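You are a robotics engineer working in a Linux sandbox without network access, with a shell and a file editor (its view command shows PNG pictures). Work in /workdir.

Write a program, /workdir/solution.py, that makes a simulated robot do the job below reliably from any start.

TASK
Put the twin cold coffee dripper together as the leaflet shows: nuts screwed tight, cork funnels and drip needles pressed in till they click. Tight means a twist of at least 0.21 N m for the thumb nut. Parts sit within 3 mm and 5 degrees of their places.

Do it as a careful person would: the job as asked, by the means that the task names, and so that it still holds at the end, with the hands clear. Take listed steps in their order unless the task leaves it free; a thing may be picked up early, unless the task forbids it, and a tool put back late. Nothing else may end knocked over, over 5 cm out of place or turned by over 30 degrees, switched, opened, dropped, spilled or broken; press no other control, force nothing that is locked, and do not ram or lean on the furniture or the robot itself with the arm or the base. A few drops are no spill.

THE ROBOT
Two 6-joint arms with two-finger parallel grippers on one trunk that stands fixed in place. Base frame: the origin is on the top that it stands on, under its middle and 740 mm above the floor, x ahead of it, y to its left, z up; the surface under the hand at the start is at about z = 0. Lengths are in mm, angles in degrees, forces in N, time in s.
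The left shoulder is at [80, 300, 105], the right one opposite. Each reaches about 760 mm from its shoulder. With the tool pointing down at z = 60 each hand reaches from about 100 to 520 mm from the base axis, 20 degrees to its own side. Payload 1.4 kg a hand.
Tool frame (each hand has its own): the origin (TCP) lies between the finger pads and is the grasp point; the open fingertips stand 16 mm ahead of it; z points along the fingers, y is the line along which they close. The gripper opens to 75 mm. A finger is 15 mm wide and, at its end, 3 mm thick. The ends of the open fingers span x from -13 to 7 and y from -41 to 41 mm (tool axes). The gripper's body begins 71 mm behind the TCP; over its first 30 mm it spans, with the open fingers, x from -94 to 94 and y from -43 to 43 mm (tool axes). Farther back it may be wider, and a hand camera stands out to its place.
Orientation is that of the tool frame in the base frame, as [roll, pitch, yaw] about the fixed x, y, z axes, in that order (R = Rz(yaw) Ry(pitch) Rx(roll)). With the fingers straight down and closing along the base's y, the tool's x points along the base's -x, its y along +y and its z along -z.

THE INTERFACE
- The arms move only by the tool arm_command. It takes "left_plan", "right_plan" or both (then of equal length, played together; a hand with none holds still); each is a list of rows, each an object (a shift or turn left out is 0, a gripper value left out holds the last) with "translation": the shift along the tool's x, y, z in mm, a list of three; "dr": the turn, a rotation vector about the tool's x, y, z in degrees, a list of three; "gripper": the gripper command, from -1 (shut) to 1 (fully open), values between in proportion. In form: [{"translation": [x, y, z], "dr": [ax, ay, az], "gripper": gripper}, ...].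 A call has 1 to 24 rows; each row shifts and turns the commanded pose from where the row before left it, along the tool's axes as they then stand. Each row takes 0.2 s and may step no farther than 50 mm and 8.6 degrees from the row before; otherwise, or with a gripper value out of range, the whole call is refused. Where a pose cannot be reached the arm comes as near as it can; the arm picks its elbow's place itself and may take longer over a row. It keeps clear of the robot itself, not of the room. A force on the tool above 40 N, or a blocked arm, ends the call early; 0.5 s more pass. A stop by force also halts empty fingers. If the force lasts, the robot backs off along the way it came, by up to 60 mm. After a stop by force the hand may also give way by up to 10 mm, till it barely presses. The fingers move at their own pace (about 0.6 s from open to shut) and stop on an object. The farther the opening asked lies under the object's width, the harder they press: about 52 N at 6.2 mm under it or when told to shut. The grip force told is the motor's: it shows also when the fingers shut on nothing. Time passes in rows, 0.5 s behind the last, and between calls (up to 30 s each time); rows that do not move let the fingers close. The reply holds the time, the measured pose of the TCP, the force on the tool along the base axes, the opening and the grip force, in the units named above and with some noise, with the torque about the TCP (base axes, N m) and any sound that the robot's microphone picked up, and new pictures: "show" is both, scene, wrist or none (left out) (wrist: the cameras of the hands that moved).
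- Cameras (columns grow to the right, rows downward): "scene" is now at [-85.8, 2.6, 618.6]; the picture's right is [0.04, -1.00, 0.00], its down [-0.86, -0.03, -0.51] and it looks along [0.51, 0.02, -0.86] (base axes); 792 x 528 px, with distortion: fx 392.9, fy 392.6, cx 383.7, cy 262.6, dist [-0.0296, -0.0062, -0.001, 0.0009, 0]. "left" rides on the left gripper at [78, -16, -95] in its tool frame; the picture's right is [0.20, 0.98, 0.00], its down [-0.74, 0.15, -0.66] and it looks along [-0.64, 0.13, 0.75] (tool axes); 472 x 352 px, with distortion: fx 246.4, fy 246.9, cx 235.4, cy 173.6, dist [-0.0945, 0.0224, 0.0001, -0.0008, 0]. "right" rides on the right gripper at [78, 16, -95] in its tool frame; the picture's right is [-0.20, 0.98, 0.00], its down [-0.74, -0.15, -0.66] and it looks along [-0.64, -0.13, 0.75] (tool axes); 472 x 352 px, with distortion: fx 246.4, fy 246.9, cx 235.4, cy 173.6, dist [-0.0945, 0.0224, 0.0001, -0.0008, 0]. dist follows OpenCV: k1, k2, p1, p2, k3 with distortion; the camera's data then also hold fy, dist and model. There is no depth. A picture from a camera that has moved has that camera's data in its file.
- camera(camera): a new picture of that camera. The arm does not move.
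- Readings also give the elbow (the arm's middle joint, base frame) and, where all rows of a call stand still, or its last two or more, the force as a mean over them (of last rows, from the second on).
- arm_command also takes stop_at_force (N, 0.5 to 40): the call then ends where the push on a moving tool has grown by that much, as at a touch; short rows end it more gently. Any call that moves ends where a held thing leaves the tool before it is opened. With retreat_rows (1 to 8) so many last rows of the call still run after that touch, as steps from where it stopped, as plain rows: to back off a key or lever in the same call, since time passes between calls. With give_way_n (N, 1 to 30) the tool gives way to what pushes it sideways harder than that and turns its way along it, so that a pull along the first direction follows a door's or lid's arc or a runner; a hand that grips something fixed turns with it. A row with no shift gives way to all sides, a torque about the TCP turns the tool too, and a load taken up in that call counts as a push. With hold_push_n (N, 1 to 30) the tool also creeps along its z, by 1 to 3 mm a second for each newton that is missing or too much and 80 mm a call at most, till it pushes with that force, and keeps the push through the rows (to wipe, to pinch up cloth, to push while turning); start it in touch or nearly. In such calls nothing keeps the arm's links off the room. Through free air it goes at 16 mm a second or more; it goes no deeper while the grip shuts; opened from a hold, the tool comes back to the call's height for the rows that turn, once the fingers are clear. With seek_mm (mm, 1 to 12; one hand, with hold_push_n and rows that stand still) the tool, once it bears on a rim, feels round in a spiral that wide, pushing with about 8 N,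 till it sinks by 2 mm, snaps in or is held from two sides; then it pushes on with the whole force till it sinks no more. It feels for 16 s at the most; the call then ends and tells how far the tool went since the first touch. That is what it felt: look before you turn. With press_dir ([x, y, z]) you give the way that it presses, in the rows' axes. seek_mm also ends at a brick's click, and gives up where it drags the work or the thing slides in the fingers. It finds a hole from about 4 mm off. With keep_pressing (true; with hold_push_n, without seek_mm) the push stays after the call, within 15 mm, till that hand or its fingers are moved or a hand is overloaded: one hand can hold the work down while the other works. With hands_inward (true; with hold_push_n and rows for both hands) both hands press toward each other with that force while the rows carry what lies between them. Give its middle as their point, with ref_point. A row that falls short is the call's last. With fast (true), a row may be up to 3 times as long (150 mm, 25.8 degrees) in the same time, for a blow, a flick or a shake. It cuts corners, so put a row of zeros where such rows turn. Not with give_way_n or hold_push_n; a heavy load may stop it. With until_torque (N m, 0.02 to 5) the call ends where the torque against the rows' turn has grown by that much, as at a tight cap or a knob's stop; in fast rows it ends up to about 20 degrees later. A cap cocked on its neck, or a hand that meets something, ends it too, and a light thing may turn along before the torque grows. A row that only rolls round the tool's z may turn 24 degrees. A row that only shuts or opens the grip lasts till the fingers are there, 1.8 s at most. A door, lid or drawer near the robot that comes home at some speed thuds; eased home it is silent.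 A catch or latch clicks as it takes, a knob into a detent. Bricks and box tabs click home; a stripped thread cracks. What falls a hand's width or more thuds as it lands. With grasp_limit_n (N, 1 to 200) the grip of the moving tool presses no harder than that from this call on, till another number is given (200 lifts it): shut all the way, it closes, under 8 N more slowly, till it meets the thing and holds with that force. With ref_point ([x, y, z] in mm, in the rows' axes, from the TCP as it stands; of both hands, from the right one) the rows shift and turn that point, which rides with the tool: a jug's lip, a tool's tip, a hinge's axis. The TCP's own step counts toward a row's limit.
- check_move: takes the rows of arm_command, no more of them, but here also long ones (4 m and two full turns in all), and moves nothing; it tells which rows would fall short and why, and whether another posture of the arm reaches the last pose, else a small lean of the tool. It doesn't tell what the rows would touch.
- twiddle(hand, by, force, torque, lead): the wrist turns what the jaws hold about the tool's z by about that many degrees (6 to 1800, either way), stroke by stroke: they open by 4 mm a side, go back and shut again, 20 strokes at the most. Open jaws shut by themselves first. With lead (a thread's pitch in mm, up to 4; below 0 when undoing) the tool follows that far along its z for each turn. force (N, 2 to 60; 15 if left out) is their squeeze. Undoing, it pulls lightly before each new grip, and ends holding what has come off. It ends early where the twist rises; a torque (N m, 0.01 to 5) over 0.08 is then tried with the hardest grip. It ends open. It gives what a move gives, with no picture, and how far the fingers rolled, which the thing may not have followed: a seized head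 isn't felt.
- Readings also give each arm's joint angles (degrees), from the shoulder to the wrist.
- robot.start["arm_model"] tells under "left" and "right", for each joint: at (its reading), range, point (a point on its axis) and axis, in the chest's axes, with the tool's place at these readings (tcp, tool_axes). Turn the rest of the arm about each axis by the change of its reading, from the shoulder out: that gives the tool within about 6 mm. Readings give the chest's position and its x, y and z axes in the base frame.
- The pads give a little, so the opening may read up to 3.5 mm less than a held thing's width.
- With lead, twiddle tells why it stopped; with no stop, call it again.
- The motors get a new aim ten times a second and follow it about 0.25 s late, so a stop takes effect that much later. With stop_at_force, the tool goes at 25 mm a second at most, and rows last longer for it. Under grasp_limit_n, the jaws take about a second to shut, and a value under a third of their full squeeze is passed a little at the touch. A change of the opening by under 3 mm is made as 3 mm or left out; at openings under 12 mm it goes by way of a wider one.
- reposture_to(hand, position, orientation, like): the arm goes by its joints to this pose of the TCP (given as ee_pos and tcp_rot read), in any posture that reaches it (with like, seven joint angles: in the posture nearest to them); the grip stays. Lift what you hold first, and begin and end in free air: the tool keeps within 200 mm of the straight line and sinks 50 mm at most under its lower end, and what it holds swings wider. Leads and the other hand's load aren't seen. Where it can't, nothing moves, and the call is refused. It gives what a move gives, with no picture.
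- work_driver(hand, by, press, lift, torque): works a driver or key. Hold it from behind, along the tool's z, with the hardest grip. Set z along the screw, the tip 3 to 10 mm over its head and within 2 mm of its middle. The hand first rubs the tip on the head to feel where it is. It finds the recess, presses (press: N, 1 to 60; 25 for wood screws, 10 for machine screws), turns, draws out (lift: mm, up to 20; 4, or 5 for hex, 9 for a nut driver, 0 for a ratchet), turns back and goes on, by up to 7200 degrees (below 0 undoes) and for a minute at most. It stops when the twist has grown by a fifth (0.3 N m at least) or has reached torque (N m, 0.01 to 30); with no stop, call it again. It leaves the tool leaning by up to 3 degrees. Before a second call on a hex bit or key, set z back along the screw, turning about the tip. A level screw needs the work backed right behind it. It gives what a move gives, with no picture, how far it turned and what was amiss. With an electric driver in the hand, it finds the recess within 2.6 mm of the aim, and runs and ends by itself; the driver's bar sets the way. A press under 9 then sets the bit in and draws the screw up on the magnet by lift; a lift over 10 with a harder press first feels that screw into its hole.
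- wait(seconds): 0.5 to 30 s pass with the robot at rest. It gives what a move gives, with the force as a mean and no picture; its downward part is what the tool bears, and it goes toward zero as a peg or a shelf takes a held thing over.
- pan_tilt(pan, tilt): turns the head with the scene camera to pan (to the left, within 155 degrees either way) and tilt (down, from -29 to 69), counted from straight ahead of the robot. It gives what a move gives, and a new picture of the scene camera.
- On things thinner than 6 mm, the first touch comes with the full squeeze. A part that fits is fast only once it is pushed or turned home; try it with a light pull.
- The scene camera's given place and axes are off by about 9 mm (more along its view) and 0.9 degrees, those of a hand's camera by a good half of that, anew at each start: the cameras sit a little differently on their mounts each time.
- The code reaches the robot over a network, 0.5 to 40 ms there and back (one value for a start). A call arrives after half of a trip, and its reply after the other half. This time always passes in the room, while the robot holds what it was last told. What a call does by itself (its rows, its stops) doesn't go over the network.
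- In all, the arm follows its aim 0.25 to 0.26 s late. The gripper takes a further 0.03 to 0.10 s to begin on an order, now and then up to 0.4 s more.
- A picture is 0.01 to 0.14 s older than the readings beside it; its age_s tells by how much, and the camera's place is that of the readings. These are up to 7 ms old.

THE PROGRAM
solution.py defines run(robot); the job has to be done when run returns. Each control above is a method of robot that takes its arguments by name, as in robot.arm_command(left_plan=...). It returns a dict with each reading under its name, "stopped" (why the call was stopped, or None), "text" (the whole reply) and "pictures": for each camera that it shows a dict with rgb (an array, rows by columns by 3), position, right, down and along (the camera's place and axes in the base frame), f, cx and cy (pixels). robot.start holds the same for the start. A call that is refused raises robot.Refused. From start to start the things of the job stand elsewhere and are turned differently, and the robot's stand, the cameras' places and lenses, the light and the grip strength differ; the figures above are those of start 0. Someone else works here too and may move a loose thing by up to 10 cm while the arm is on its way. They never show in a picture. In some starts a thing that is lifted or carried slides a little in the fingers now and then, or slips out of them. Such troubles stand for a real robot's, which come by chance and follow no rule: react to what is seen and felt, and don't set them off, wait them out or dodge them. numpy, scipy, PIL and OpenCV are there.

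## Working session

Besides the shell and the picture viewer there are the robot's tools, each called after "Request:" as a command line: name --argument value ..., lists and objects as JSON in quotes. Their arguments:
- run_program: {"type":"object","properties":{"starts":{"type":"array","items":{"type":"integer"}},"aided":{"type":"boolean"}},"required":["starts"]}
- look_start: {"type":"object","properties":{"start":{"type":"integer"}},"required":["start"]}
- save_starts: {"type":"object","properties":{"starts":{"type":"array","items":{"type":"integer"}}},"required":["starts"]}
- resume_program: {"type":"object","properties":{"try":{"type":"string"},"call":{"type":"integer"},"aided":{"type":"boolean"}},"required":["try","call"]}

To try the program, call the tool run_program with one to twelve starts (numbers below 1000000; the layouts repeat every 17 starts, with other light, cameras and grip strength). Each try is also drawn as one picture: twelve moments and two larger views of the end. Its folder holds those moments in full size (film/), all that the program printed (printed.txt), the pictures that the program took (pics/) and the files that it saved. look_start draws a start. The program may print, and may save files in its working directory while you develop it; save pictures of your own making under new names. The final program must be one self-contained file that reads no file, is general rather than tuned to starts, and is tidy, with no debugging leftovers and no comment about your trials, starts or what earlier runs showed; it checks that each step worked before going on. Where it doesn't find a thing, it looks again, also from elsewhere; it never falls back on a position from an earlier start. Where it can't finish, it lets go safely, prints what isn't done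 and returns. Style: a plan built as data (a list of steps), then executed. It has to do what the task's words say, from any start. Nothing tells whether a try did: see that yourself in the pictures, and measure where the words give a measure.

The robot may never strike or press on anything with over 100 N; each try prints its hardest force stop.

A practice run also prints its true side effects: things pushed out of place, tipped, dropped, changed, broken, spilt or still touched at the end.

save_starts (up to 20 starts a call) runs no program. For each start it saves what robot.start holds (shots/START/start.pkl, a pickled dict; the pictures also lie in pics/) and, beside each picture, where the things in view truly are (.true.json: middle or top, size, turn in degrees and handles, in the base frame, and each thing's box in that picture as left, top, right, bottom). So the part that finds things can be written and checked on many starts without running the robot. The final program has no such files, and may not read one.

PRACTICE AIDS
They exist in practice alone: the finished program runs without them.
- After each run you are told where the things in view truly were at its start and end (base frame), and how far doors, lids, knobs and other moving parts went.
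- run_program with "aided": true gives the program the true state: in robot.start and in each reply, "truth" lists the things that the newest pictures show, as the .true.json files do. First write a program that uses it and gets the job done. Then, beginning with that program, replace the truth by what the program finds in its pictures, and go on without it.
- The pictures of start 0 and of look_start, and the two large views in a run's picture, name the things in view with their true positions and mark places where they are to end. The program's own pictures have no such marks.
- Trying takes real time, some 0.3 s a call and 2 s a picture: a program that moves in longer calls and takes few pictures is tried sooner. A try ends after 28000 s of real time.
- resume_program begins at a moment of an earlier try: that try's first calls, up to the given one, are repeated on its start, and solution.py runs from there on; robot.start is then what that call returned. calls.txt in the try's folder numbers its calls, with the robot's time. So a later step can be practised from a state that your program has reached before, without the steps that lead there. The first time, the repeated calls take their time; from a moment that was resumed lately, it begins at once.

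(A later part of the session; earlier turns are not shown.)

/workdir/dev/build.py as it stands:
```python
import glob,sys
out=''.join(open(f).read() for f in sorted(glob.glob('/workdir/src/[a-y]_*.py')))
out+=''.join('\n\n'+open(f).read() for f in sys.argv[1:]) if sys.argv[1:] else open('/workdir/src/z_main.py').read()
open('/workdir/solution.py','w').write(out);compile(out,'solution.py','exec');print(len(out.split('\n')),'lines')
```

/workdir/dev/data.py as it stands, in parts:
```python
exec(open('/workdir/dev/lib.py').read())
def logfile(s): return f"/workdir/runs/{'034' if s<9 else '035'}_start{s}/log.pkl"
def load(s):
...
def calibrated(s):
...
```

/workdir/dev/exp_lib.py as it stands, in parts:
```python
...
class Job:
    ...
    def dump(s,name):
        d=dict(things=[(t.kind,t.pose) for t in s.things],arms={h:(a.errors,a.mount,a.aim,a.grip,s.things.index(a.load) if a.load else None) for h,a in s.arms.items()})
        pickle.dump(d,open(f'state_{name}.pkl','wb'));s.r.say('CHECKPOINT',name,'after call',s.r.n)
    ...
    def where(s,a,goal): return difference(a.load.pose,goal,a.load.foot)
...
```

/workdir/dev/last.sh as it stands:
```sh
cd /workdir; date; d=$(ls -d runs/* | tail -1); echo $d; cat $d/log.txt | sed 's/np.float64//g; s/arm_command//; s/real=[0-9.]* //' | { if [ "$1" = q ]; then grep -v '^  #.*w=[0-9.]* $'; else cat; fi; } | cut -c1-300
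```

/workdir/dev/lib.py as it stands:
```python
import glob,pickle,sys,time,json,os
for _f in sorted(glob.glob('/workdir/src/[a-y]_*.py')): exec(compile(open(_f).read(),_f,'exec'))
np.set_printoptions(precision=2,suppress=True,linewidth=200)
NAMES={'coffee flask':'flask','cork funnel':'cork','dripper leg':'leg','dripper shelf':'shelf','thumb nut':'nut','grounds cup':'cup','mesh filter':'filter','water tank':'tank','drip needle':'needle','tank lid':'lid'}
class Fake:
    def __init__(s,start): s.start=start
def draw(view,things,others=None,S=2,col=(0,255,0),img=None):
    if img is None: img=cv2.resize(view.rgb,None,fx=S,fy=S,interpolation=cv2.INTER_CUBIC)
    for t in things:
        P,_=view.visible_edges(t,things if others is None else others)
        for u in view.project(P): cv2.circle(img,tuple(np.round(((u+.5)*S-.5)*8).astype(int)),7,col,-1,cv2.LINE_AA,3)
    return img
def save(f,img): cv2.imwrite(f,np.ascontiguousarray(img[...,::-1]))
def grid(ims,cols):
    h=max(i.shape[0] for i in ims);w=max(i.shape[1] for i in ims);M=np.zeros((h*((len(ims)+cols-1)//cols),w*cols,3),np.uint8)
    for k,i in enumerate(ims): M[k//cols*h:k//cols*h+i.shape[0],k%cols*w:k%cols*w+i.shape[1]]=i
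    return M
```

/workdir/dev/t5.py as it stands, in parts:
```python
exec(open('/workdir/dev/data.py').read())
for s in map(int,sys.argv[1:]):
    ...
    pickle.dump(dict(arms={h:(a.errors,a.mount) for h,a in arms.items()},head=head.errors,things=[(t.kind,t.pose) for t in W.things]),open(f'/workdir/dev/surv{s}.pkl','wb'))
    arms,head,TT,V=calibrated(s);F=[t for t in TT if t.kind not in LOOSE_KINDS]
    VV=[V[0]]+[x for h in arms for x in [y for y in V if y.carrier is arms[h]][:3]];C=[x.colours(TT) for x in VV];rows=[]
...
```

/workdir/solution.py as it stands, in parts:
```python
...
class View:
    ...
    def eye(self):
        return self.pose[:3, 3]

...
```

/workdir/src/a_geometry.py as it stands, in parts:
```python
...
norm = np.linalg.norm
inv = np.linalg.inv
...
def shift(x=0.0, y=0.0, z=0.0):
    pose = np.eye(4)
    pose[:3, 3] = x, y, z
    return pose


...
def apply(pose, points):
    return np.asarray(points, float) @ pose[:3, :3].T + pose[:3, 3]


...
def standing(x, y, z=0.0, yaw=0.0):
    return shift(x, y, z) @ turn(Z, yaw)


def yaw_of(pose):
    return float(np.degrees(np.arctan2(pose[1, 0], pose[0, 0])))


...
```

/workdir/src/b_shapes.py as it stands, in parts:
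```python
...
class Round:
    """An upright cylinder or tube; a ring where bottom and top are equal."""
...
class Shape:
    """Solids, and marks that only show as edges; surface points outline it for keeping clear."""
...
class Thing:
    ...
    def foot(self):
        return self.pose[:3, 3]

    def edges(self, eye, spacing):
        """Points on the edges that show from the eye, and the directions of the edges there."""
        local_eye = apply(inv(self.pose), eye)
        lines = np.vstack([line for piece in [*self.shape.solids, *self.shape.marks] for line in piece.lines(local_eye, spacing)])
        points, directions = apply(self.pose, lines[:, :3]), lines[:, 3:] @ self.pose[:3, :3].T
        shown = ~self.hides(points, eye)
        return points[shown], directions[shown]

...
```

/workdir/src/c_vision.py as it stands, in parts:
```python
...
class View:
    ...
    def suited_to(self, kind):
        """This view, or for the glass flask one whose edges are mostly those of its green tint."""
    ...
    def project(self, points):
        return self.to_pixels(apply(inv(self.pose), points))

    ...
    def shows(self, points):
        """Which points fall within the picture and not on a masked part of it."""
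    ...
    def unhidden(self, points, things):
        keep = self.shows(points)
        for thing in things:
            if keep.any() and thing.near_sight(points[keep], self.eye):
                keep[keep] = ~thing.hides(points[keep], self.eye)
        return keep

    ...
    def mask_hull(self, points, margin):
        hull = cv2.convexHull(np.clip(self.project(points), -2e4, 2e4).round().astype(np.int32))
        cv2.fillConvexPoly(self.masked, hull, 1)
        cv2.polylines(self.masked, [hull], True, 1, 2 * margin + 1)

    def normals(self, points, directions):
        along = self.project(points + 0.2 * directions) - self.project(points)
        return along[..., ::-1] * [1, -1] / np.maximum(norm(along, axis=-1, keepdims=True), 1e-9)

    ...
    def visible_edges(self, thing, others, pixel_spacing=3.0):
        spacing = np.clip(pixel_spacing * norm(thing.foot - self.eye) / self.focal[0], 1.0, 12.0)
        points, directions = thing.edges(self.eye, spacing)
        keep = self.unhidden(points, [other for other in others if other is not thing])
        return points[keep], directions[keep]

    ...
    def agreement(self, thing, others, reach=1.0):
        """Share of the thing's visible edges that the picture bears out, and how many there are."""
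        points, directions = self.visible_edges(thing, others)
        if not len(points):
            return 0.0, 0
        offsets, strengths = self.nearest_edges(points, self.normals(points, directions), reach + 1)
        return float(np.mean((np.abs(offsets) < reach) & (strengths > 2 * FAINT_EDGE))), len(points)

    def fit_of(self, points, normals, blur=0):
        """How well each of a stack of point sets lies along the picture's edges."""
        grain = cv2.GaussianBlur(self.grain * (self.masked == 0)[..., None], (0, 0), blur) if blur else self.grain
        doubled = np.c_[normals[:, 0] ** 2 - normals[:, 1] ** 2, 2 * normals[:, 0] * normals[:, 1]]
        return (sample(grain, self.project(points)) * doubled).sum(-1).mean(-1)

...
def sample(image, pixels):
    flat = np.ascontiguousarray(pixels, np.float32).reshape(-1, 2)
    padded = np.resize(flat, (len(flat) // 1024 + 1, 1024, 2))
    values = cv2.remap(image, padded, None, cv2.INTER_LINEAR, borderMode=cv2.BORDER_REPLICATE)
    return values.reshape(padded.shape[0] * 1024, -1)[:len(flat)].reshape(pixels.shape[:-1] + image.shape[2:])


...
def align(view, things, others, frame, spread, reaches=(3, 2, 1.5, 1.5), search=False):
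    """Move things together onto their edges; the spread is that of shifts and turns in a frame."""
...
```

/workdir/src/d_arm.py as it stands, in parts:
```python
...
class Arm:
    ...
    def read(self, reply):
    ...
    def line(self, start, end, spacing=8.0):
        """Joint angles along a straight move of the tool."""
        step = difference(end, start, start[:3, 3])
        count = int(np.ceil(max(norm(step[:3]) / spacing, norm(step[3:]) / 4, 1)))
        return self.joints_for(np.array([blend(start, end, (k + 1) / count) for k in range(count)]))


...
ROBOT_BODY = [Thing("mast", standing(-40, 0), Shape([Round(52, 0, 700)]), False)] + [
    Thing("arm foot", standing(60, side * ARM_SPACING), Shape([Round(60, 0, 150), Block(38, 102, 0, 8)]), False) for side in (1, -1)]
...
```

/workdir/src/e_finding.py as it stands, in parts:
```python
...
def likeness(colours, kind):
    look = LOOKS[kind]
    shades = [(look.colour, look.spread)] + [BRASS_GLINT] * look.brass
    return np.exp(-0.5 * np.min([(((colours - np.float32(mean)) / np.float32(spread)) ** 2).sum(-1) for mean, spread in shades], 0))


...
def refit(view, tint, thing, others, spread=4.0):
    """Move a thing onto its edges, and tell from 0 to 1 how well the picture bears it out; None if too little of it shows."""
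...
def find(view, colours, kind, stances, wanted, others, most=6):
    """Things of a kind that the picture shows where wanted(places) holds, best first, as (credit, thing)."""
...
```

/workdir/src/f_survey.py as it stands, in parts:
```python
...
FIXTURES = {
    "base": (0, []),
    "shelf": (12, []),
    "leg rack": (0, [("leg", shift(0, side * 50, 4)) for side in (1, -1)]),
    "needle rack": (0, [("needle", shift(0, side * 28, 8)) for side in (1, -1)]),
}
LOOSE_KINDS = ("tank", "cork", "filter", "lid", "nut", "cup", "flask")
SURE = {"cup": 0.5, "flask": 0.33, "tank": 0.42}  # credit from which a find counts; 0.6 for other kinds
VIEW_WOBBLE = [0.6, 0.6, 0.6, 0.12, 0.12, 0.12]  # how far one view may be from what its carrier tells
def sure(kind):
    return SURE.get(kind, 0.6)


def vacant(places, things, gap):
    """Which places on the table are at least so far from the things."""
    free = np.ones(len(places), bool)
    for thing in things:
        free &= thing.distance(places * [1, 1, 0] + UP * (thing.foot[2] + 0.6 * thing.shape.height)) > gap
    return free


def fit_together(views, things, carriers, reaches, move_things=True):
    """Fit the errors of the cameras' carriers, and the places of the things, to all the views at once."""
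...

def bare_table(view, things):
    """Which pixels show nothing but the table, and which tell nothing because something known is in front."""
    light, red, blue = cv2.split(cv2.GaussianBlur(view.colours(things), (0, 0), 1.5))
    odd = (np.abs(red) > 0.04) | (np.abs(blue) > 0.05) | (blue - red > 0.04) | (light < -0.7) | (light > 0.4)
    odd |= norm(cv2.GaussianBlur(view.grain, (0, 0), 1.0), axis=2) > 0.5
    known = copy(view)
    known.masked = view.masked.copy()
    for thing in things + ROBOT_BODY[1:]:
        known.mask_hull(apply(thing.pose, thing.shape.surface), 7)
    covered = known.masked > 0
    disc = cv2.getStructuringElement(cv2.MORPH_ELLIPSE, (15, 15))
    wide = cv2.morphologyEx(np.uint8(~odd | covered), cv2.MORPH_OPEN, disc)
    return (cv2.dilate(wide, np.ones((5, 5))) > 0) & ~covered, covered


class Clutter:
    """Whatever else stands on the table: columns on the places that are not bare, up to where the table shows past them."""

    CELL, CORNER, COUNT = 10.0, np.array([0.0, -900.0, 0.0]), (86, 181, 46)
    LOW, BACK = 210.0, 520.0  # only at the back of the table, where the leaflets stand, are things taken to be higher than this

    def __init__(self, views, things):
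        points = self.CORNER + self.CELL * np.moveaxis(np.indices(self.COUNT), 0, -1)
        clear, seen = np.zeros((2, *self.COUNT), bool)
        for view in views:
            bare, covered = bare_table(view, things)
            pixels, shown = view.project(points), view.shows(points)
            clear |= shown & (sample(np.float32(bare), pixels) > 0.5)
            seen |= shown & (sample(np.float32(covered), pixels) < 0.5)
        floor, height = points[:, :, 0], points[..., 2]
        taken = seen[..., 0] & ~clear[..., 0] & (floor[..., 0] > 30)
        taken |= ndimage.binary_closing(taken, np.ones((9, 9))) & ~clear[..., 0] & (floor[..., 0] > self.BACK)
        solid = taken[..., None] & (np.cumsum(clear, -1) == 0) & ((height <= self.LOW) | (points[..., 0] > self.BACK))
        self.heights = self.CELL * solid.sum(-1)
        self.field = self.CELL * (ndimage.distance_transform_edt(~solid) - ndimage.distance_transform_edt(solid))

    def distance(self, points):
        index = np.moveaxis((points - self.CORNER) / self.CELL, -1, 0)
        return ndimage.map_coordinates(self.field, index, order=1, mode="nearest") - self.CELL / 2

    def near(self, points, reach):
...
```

```bash
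cd /workdir
python3 - <<'E'
p='src/f_survey.py';s=open(p).read()
a=s.index('def bare_table')
s=s[:a]+'''def bare_table(view, things):
    """Which pixels show nothing but the table, and which tell nothing because something known is in front."""
    light, red, blue = cv2.split(cv2.GaussianBlur(view.colours(things), (0, 0), 1.5))
    odd = (np.abs(red) > 0.04) | (np.abs(blue) > 0.05) | (blue - red > 0.04) | (light < -0.7) | (light > 0.4)
    odd |= norm(cv2.GaussianBlur(view.grain, (0, 0), 1.0), axis=2) > 0.5
    known = copy(view)
    known.masked = view.masked.copy()
    for thing in things + ROBOT_BODY[1:]:
        known.mask_hull(apply(thing.pose, thing.shape.surface), 7)
    covered = known.masked > 0
    wide = cv2.morphologyEx(np.uint8(~odd | covered), cv2.MORPH_OPEN, cv2.getStructuringElement(cv2.MORPH_ELLIPSE, (15, 15)))
    return (cv2.dilate(wide * ~covered, np.ones((5, 5))) > 0) & ~covered, covered


class Clutter:
    """Whatever else stands on the table: columns on the places that are not bare, as high as they could be."""

    CELL, CORNER, COUNT = 10.0, np.array([0.0, -900.0, 0.0]), (86, 181, 46)
    TALLEST = 190.0  # in the working area; behind it the leaflets rise higher, leaning back
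    BACK, SLOPE = 510.0, 2.2

    def __init__(self, views, things):
        points = self.CORNER + self.CELL * np.moveaxis(np.indices(self.COUNT), 0, -1)
        clear, seen = np.zeros((2, *self.COUNT), bool)
        for view in views:
            bare, covered = bare_table(view, things)
            pixels, shown = view.project(points), view.shows(points)
            clear |= shown & (sample(np.float32(bare), pixels) > 0.5)
            seen |= shown & (sample(np.float32(covered), pixels) < 0.5)
        x, height = points[:, :1, :1, 0], points[..., 2]
        taken = ndimage.binary_opening(seen[..., 0] & ~clear[..., 0] & (x[..., 0] > 50), np.ones((3, 3)))
        taken |= ndimage.binary_closing(taken, np.ones((1, 14))) & ~clear[..., 0] & (x[..., 0] > self.BACK)
        possible = taken[..., None] & ~clear & (height <= np.where(x > self.BACK, self.SLOPE * (x - self.BACK), self.TALLEST))
        solid = np.cumsum(possible[..., ::-1], -1)[..., ::-1] > 0
        self.field = self.CELL * (ndimage.distance_transform_edt(~solid) - ndimage.distance_transform_edt(solid))

    def near(self, points, reach):
        return points[..., 0] > 0

    def distance(self, points):
        index = np.moveaxis((points - self.CORNER) / self.CELL, -1, 0)
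        return ndimage.map_coordinates(self.field, index, order=1, mode="nearest") - self.CELL / 2


class World:
    """The things on the table, as far as they have been seen."""

    def __init__(self):
        self.things = []
        self.hints = []  # (credit, thing) for places that deserve a closer look
        self.overviews = []  # scene views from before anything was touched
        self.first_seen = []  # the things as they stood when they were found
        self.clutter = None

    def of_kind(self, kind):
        return [thing for thing in self.things if thing.kind == kind]

    @property
    def base(self):
        return self.of_kind("base")[0]

    def missing(self):
        return [kind for kind in LOOSE_KINDS if len(self.of_kind(kind)) < 2]

    def near_base(self, places, reach=500):
        return np.abs(apply(inv(self.base.pose), places)[..., 1]) < reach

    def add(self, thing):
        self.things.append(thing)
        self.first_seen.append(thing if thing.kind in FIXTURES else copy(thing))

    def lose(self, thing):
        DEV("lost", thing.kind, thing.foot)
        self.things.remove(thing)
        self.hints.append((2.0, thing))

    def map_clutter(self):
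        self.first_seen = [copy(thing) for thing in self.first_seen]
        self.clutter = Clutter(self.overviews, self.first_seen)

    def find_fixtures(self, view):
        """Add the fixtures that a scene view shows; tells whether all are known now."""
        colours = view.colours(self.things)
        for kind, (z, contents) in FIXTURES.items():
            if self.of_kind(kind):
                continue
            if kind == "base":
                yaws, wanted = np.arange(-45, 46, 3.0), on_table
            else:
                yaws = yaw_of(self.base.pose) + np.arange(-24, 25, 3.0)
                wanted = lambda places: self.near_base(places) & vacant(places, self.things, 15)
            finds = find(view, colours, kind, [standing(0, 0, z, yaw) for yaw in yaws], wanted, self.things, most=3)
            DEV("fixture", kind, [(score, thing.foot) for score, thing in finds])
            if not finds or finds[0][0] < 0.5:
                return False
            fixture = finds[0][1]
            for thing in [fixture] + [Thing(name, fixture.pose @ place) for name, place in contents]:
                self.add(thing)
            fit_together([view], self.things, [view.carrier], (3, 2, 1.5))
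        return True

    def find_missing(self, view, strictness=1.0):
        """Add the loose things that a view shows and that are not known yet."""
        colours = view.colours(self.things) if self.missing() else None
        for kind in self.missing():
            wanted = lambda places: self.near_base(places) & vacant(places, self.things + ROBOT_BODY, 12)
            for score, thing in find(view, colours, kind, [np.eye(4)], wanted, self.things):
                if not vacant(thing.foot[None], self.things, 12)[0]:
                    continue
                if score > strictness * sure(kind) and kind in self.missing():
                    DEV("found", kind, thing.foot, score)
                    self.add(thing)
                elif score > 0.65 * sure(kind):
                    self.hints.append((score / sure(kind), thing))

    def review(self, view, things):
        """Bring the places of things up to date with a view, and lose those that are gone."""
        colours = view.colours(self.things)
        for thing in things:
            trial = copy(thing)
            others = [other for other in self.things if other is not thing]
            if view.unhidden(apply(thing.pose, LOOKS[thing.kind].probes), others).mean() < 0.7:
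                continue
            credit = refit(view.suited_to(thing.kind), likeness(colours, thing.kind), trial, others, spread=6)
            DEV("review", thing.kind, thing.foot, trial.foot - thing.foot, credit)
            if credit is not None and credit > 0.6 * sure(thing.kind):
                thing.pose = trial.pose
            elif credit is not None and credit < 0.3 * sure(thing.kind) and thing.kind in LOOSE_KINDS:
                self.lose(thing)

    def next_look(self, kinds, views):
        """Where to look for missing things: at the best hint, or where the views show least of the table."""
        self.hints = [(credit, thing) for credit, thing in self.hints if vacant(thing.foot[None], self.things, 12)[0]]
        wanted = [hint for hint in self.hints if hint[1].kind in kinds]
        if wanted:
            place = max(wanted, key=lambda hint: hint[0])[1].foot
            self.hints = [hint for hint in self.hints if norm(hint[1].foot - place) > 40]
            return place
        places = np.array([(x, y, 10) for x in range(30, 700, 20) for y in range(-780, 781, 20)], float)
        places = places[self.near_base(places, 420) & vacant(places, self.things + ROBOT_BODY, 20)]
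        looks = sum(view.unhidden(places, self.things) * min(1, 450 / norm(view.eye - places, axis=1).min()) for view in views)
        need = np.exp(-3.0 * looks) * np.where(self.clutter.distance(places) > -25, 1, 0.02)
        return places[(np.exp(-norm(places[:, None] - places, axis=2) / 60) @ need).argmax()]
'''
s=s.replace('''LOOSE_KINDS = ("tank", "cork", "filter", "lid", "nut", "cup", "flask")
SURE = {"cup": 0.5, "flask": 0.33, "tank": 0.42}''','''LOOSE_KINDS = ("tank", "cork", "filter", "lid", "flask", "cup", "nut")
SURE = {"cup": 0.55, "flask": 0.38, "tank": 0.48}''')
open(p,'w').write(s)
p='dev/lib.py';s=open(p).read()
s=s.replace("for _f in sorted","def DEV(*a): pass\nfor _f in sorted")
open(p,'w').write(s)
E
sed -i 's/^    arms,head,TT,V=calibrated(s);F=/    arms,head,TT,V=calibrated(s);F=/' dev/t5.py
export OMP_NUM_THREADS=1 OPENBLAS_NUM_THREADS=1 && (python3 dev/t5.py 12 0 1 2 3 4 5 6 7 > /tmp/o1.txt 2>&1 & python3 dev/t5.py 16 8 9 10 11 13 14 15 > /tmp/o2.txt 2>&1; wait; cat /tmp/o1.txt /tmp/o2.txt | sed 's/np.float64//g' | cut -c1-60)
cat > /tmp/m.py <<'E'
import pickle,numpy as np
R=[(s,)+r for s in range(17) for r in pickle.load(open(f'/workdir/dev/hints{s}.pkl','rb'))]
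for kind in ("tank", "cork", "filter", "lid", "nut", "cup", "flask"):
    for name,sl in (('scene',slice(0,1)),('wrist',slice(1,None))):
        T=np.array([c for r in R if r[1]==kind and r[2] for c in r[4][sl] if c is not None]);F=sorted([(round(float(c),2),r[0],*r[3].round().astype(int).tolist()) for r in R if r[1]==kind and not r[2] for c in r[4][sl] if c is not None])[::-1]
        print(kind,name,len(T),np.percentile(T,[0,5,20,50]).round(2),F[:5])
E
python3 /tmp/m.py
```

```text
12 True ['cup'] [0.86 0.79 0.81 0.84 0.89 0.84] 17.499116897
0 True [] [0.87 0.89 0.87 0.84 0.84 0.88] 17.53120231628418
1 True ['nut'] [0.82 0.83 0.82 0.79 0.84 0.84] 17.2999377250
2 True ['flask'] [0.85 0.88 0.88 0.84 0.88 0.88] 19.43008255
3 True ['nut'] [0.83 0.88 0.81 0.83 0.84 0.87] 17.5261216163
4 True [] [0.81 0.81 0.76 0.82 0.84 0.85] 18.19153380393982
5 True ['filter', 'flask', 'nut'] [0.83 0.88 0.81 0.85 0.84 
6 True ['flask', 'cup'] [0.8  0.82 0.85 0.85 0.88 0.83] 16.6
7 True ['filter', 'flask', 'cup'] [0.82 0.85 0.79 0.78 0.78 
16 True ['cup'] [0.89 0.87 0.78 0.83 0.84 0.88] 18.141732692
8 True ['nut'] [0.85 0.88 0.86 0.81 0.83 0.81] 18.8112835884
9 True ['cup', 'nut'] [0.85 0.88 0.8  0.79 0.76 0.83] 16.599
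10 True [] [0.87 0.86 0.87 0.74 0.82 0.76] 19.01120257377624
11 True [] [0.87 0.91 0.88 0.87 0.9  0.89] 19.53387284278869
13 True ['cork'] [0.89 0.89 0.82 0.83 0.83 0.89] 16.98512244
14 True ['cork'] [0.85 0.83 0.73 0.83 0.84 0.84] 20.92870640
15 True ['cup'] [0.84 0.88 0.81 0.86 0.87 0.86] 18.834472656
tank scene 34 [0.59 0.62 0.68 0.73] [(0.74, 16, 574, -276), (0.59, 14, 634, 284), (0.54, 8, 358, 295), (0.53, 14, 600, 249), (0.52, 11, 551, -337)]
tank wrist 44 [0.   0.35 0.51 0.57] [(0.73, 16, 574, -276), (0.63, 14, 634, 284), (0.6, 3, 569, 300), (0.48, 16, 506, 222), (0.47, 8, 360, 346)]
cork scene 32 [0.67 0.69 0.76 0.85] [(0.46, 14, 640, -269), (0.41, 0, 461, -233), (0.36, 13, 278, -485), (0.36, 12, 282, -489), (0.35, 9, 279, -489)]
cork wrist 62 [0.38 0.58 0.66 0.75] [(0.57, 11, 134, 134), (0.46, 13, 79, 206), (0.38, 6, 163, 334), (0.31, 0, 461, -233), (0.3, 15, 456, 264)]
filter scene 34 [0.   0.76 0.81 0.88] [(0.5, 4, 248, -475), (0.48, 6, 284, -477), (0.46, 6, 318, -459), (0.42, 15, 235, -484), (0.42, 0, 238, -479)]
filter wrist 86 [0.07 0.43 0.64 0.8 ] [(0.5, 8, 279, -476), (0.44, 11, 289, -491), (0.43, 0, 272, -479), (0.42, 16, 230, -317), (0.39, 5, 488, 217)]
lid scene 34 [0.63 0.82 0.86 0.91] [(0.43, 4, 390, 276), (0.4, 12, 446, 459), (0.4, 9, 597, -159), (0.39, 3, 528, 358), (0.36, 7, 594, -159)]
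lid wrist 79 [0.13 0.58 0.77 0.85] [(0.58, 2, 586, -98), (0.49, 14, 582, 25), (0.48, 13, 543, 39), (0.46, 5, 605, -97), (0.45, 15, 445, 434)]
nut scene 30 [0.56 0.62 0.74 0.84] [(0.67, 3, 137, -333), (0.63, 3, 146, -315), (0.59, 16, 228, -311), (0.59, 10, 119, 144), (0.58, 6, 135, 58)]
nut wrist 72 [0.   0.52 0.66 0.77] [(0.67, 13, 395, -204), (0.66, 11, 170, -174), (0.63, 11, 164, -189), (0.61, 13, 395, -204), (0.61, 4, 482, 156)]
cup scene 32 [0.44 0.49 0.61 0.65] [(0.6, 13, 345, 449), (0.58, 9, 338, 443), (0.53, 15, 383, 399), (0.53, 3, 349, 446), (0.51, 5, 347, 428)]
cup wrist 55 [0.35 0.41 0.53 0.62] [(0.65, 9, 322, 479), (0.6, 2, 371, -176), (0.56, 11, 620, 265), (0.54, 13, 453, 118), (0.54, 4, 496, 276)]
flask scene 30 [0.42 0.43 0.49 0.56] [(0.38, 13, 173, 351), (0.25, 0, 222, -281), (0.19, 0, 100, -23), (0.11, 12, 407, -210), (0.07, 16, 282, 397)]
flask wrist 45 [0.19 0.34 0.39 0.49] [(0.54, 12, 407, -210), (0.45, 2, 112, 81), (0.44, 16, 282, 397), (0.38, 8, 505, 284), (0.35, 13, 173, 429)]
```

```bash
cd /workdir && cat > /tmp/m.py <<'E'
exec(open('/workdir/dev/data.py').read())
R=[]
for s in map(int,sys.argv[2:]):
    arms,head,TT,V=calibrated(s);F=[t for t in TT if t.kind not in LOOSE_KINDS];W=World();W.things=F
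    for v in V[:1]+V[4:]:
        c=v.colours(TT)
        for kind in ('cup','nut','lid','tank','flask'):
            K=[t for t in TT if t.kind!=kind];w=v.suited_to(kind)
            for sc,t in find(v,c,kind,[np.eye(4)],lambda p:W.near_base(p)&vacant(p,K+ROBOT_BODY,12),K):
                if sc<.3: continue
                d=min([norm(u.foot-t.foot) for u in TT if u.kind==kind]+[999])
                if 12<d<90: continue
                u=copy(t);align(w,[u],K,shift(*u.foot),[2,2,2,0,0,0],(2,1.5))
                P,D=w.visible_edges(u,K);N=w.normals(P,D)
                m=Thing(kind,u.pose,Shape([Round(24,68,68)]));Pm,Dm=w.visible_edges(m,K)
                mo=w.fit_of(Pm,w.normals(Pm,Dm)) if len(Pm) else 0
                R.append((kind,d<=12,s,v.carrier is head,t.foot[:2]-TT[0].foot[:2]+[370,0],sc,w.agreement(u,K)[0],w.fit_of(P,N),mo,len(P)/len(u.edges(v.eye,np.clip(3*norm(u.foot-v.eye)/v.focal[0],1,12))[0]),norm(u.foot-v.eye)))
pickle.dump(R,open(f'/tmp/col{sys.argv[1]}.pkl','wb'))
E
export OMP_NUM_THREADS=1 OPENBLAS_NUM_THREADS=1; python3 /tmp/m.py a 0 1 2 3 4 5 6 7 8 & python3 /tmp/m.py b 9 10 11 12 13 14 15 16; wait
cat > /tmp/n.py <<'E'
import pickle,numpy as np,cv2
R=pickle.load(open('/tmp/cola.pkl','rb'))+pickle.load(open('/tmp/colb.pkl','rb'))
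im=np.full((800,1600,3),255,np.uint8)
for i,k in enumerate(('cup','cup','nut','lid','tank','flask')):
    ox,oy=i%4*400,i//4*400;cv2.rectangle(im,(ox,oy),(ox+399,oy+399),(0,0,0));cv2.putText(im,k+(' mouth' if i==1 else ' fit'),(ox+5,oy+20),0,.6,(0,0,0))
    for g in np.arange(.1,1,.1): cv2.line(im,(ox+int(g*400),oy),(ox+int(g*400),oy+400),(225,225,225));cv2.line(im,(ox,oy+int(g*400)),(ox+400,oy+int(g*400)),(225,225,225))
    for r in R:
        if r[0]==k: cv2.circle(im,(ox+int(r[5]*400),oy+int((1-r[8 if i==1 else 7])*400)),3 if r[3] else 2,(0,150,0) if r[1] else (0,0,255) if r[9]>.7 else (255,150,0),-1 if r[3] else 1)
cv2.imwrite('/tmp/a.png',im)
E
python3 /tmp/n.py
```

```text
(no output)
```

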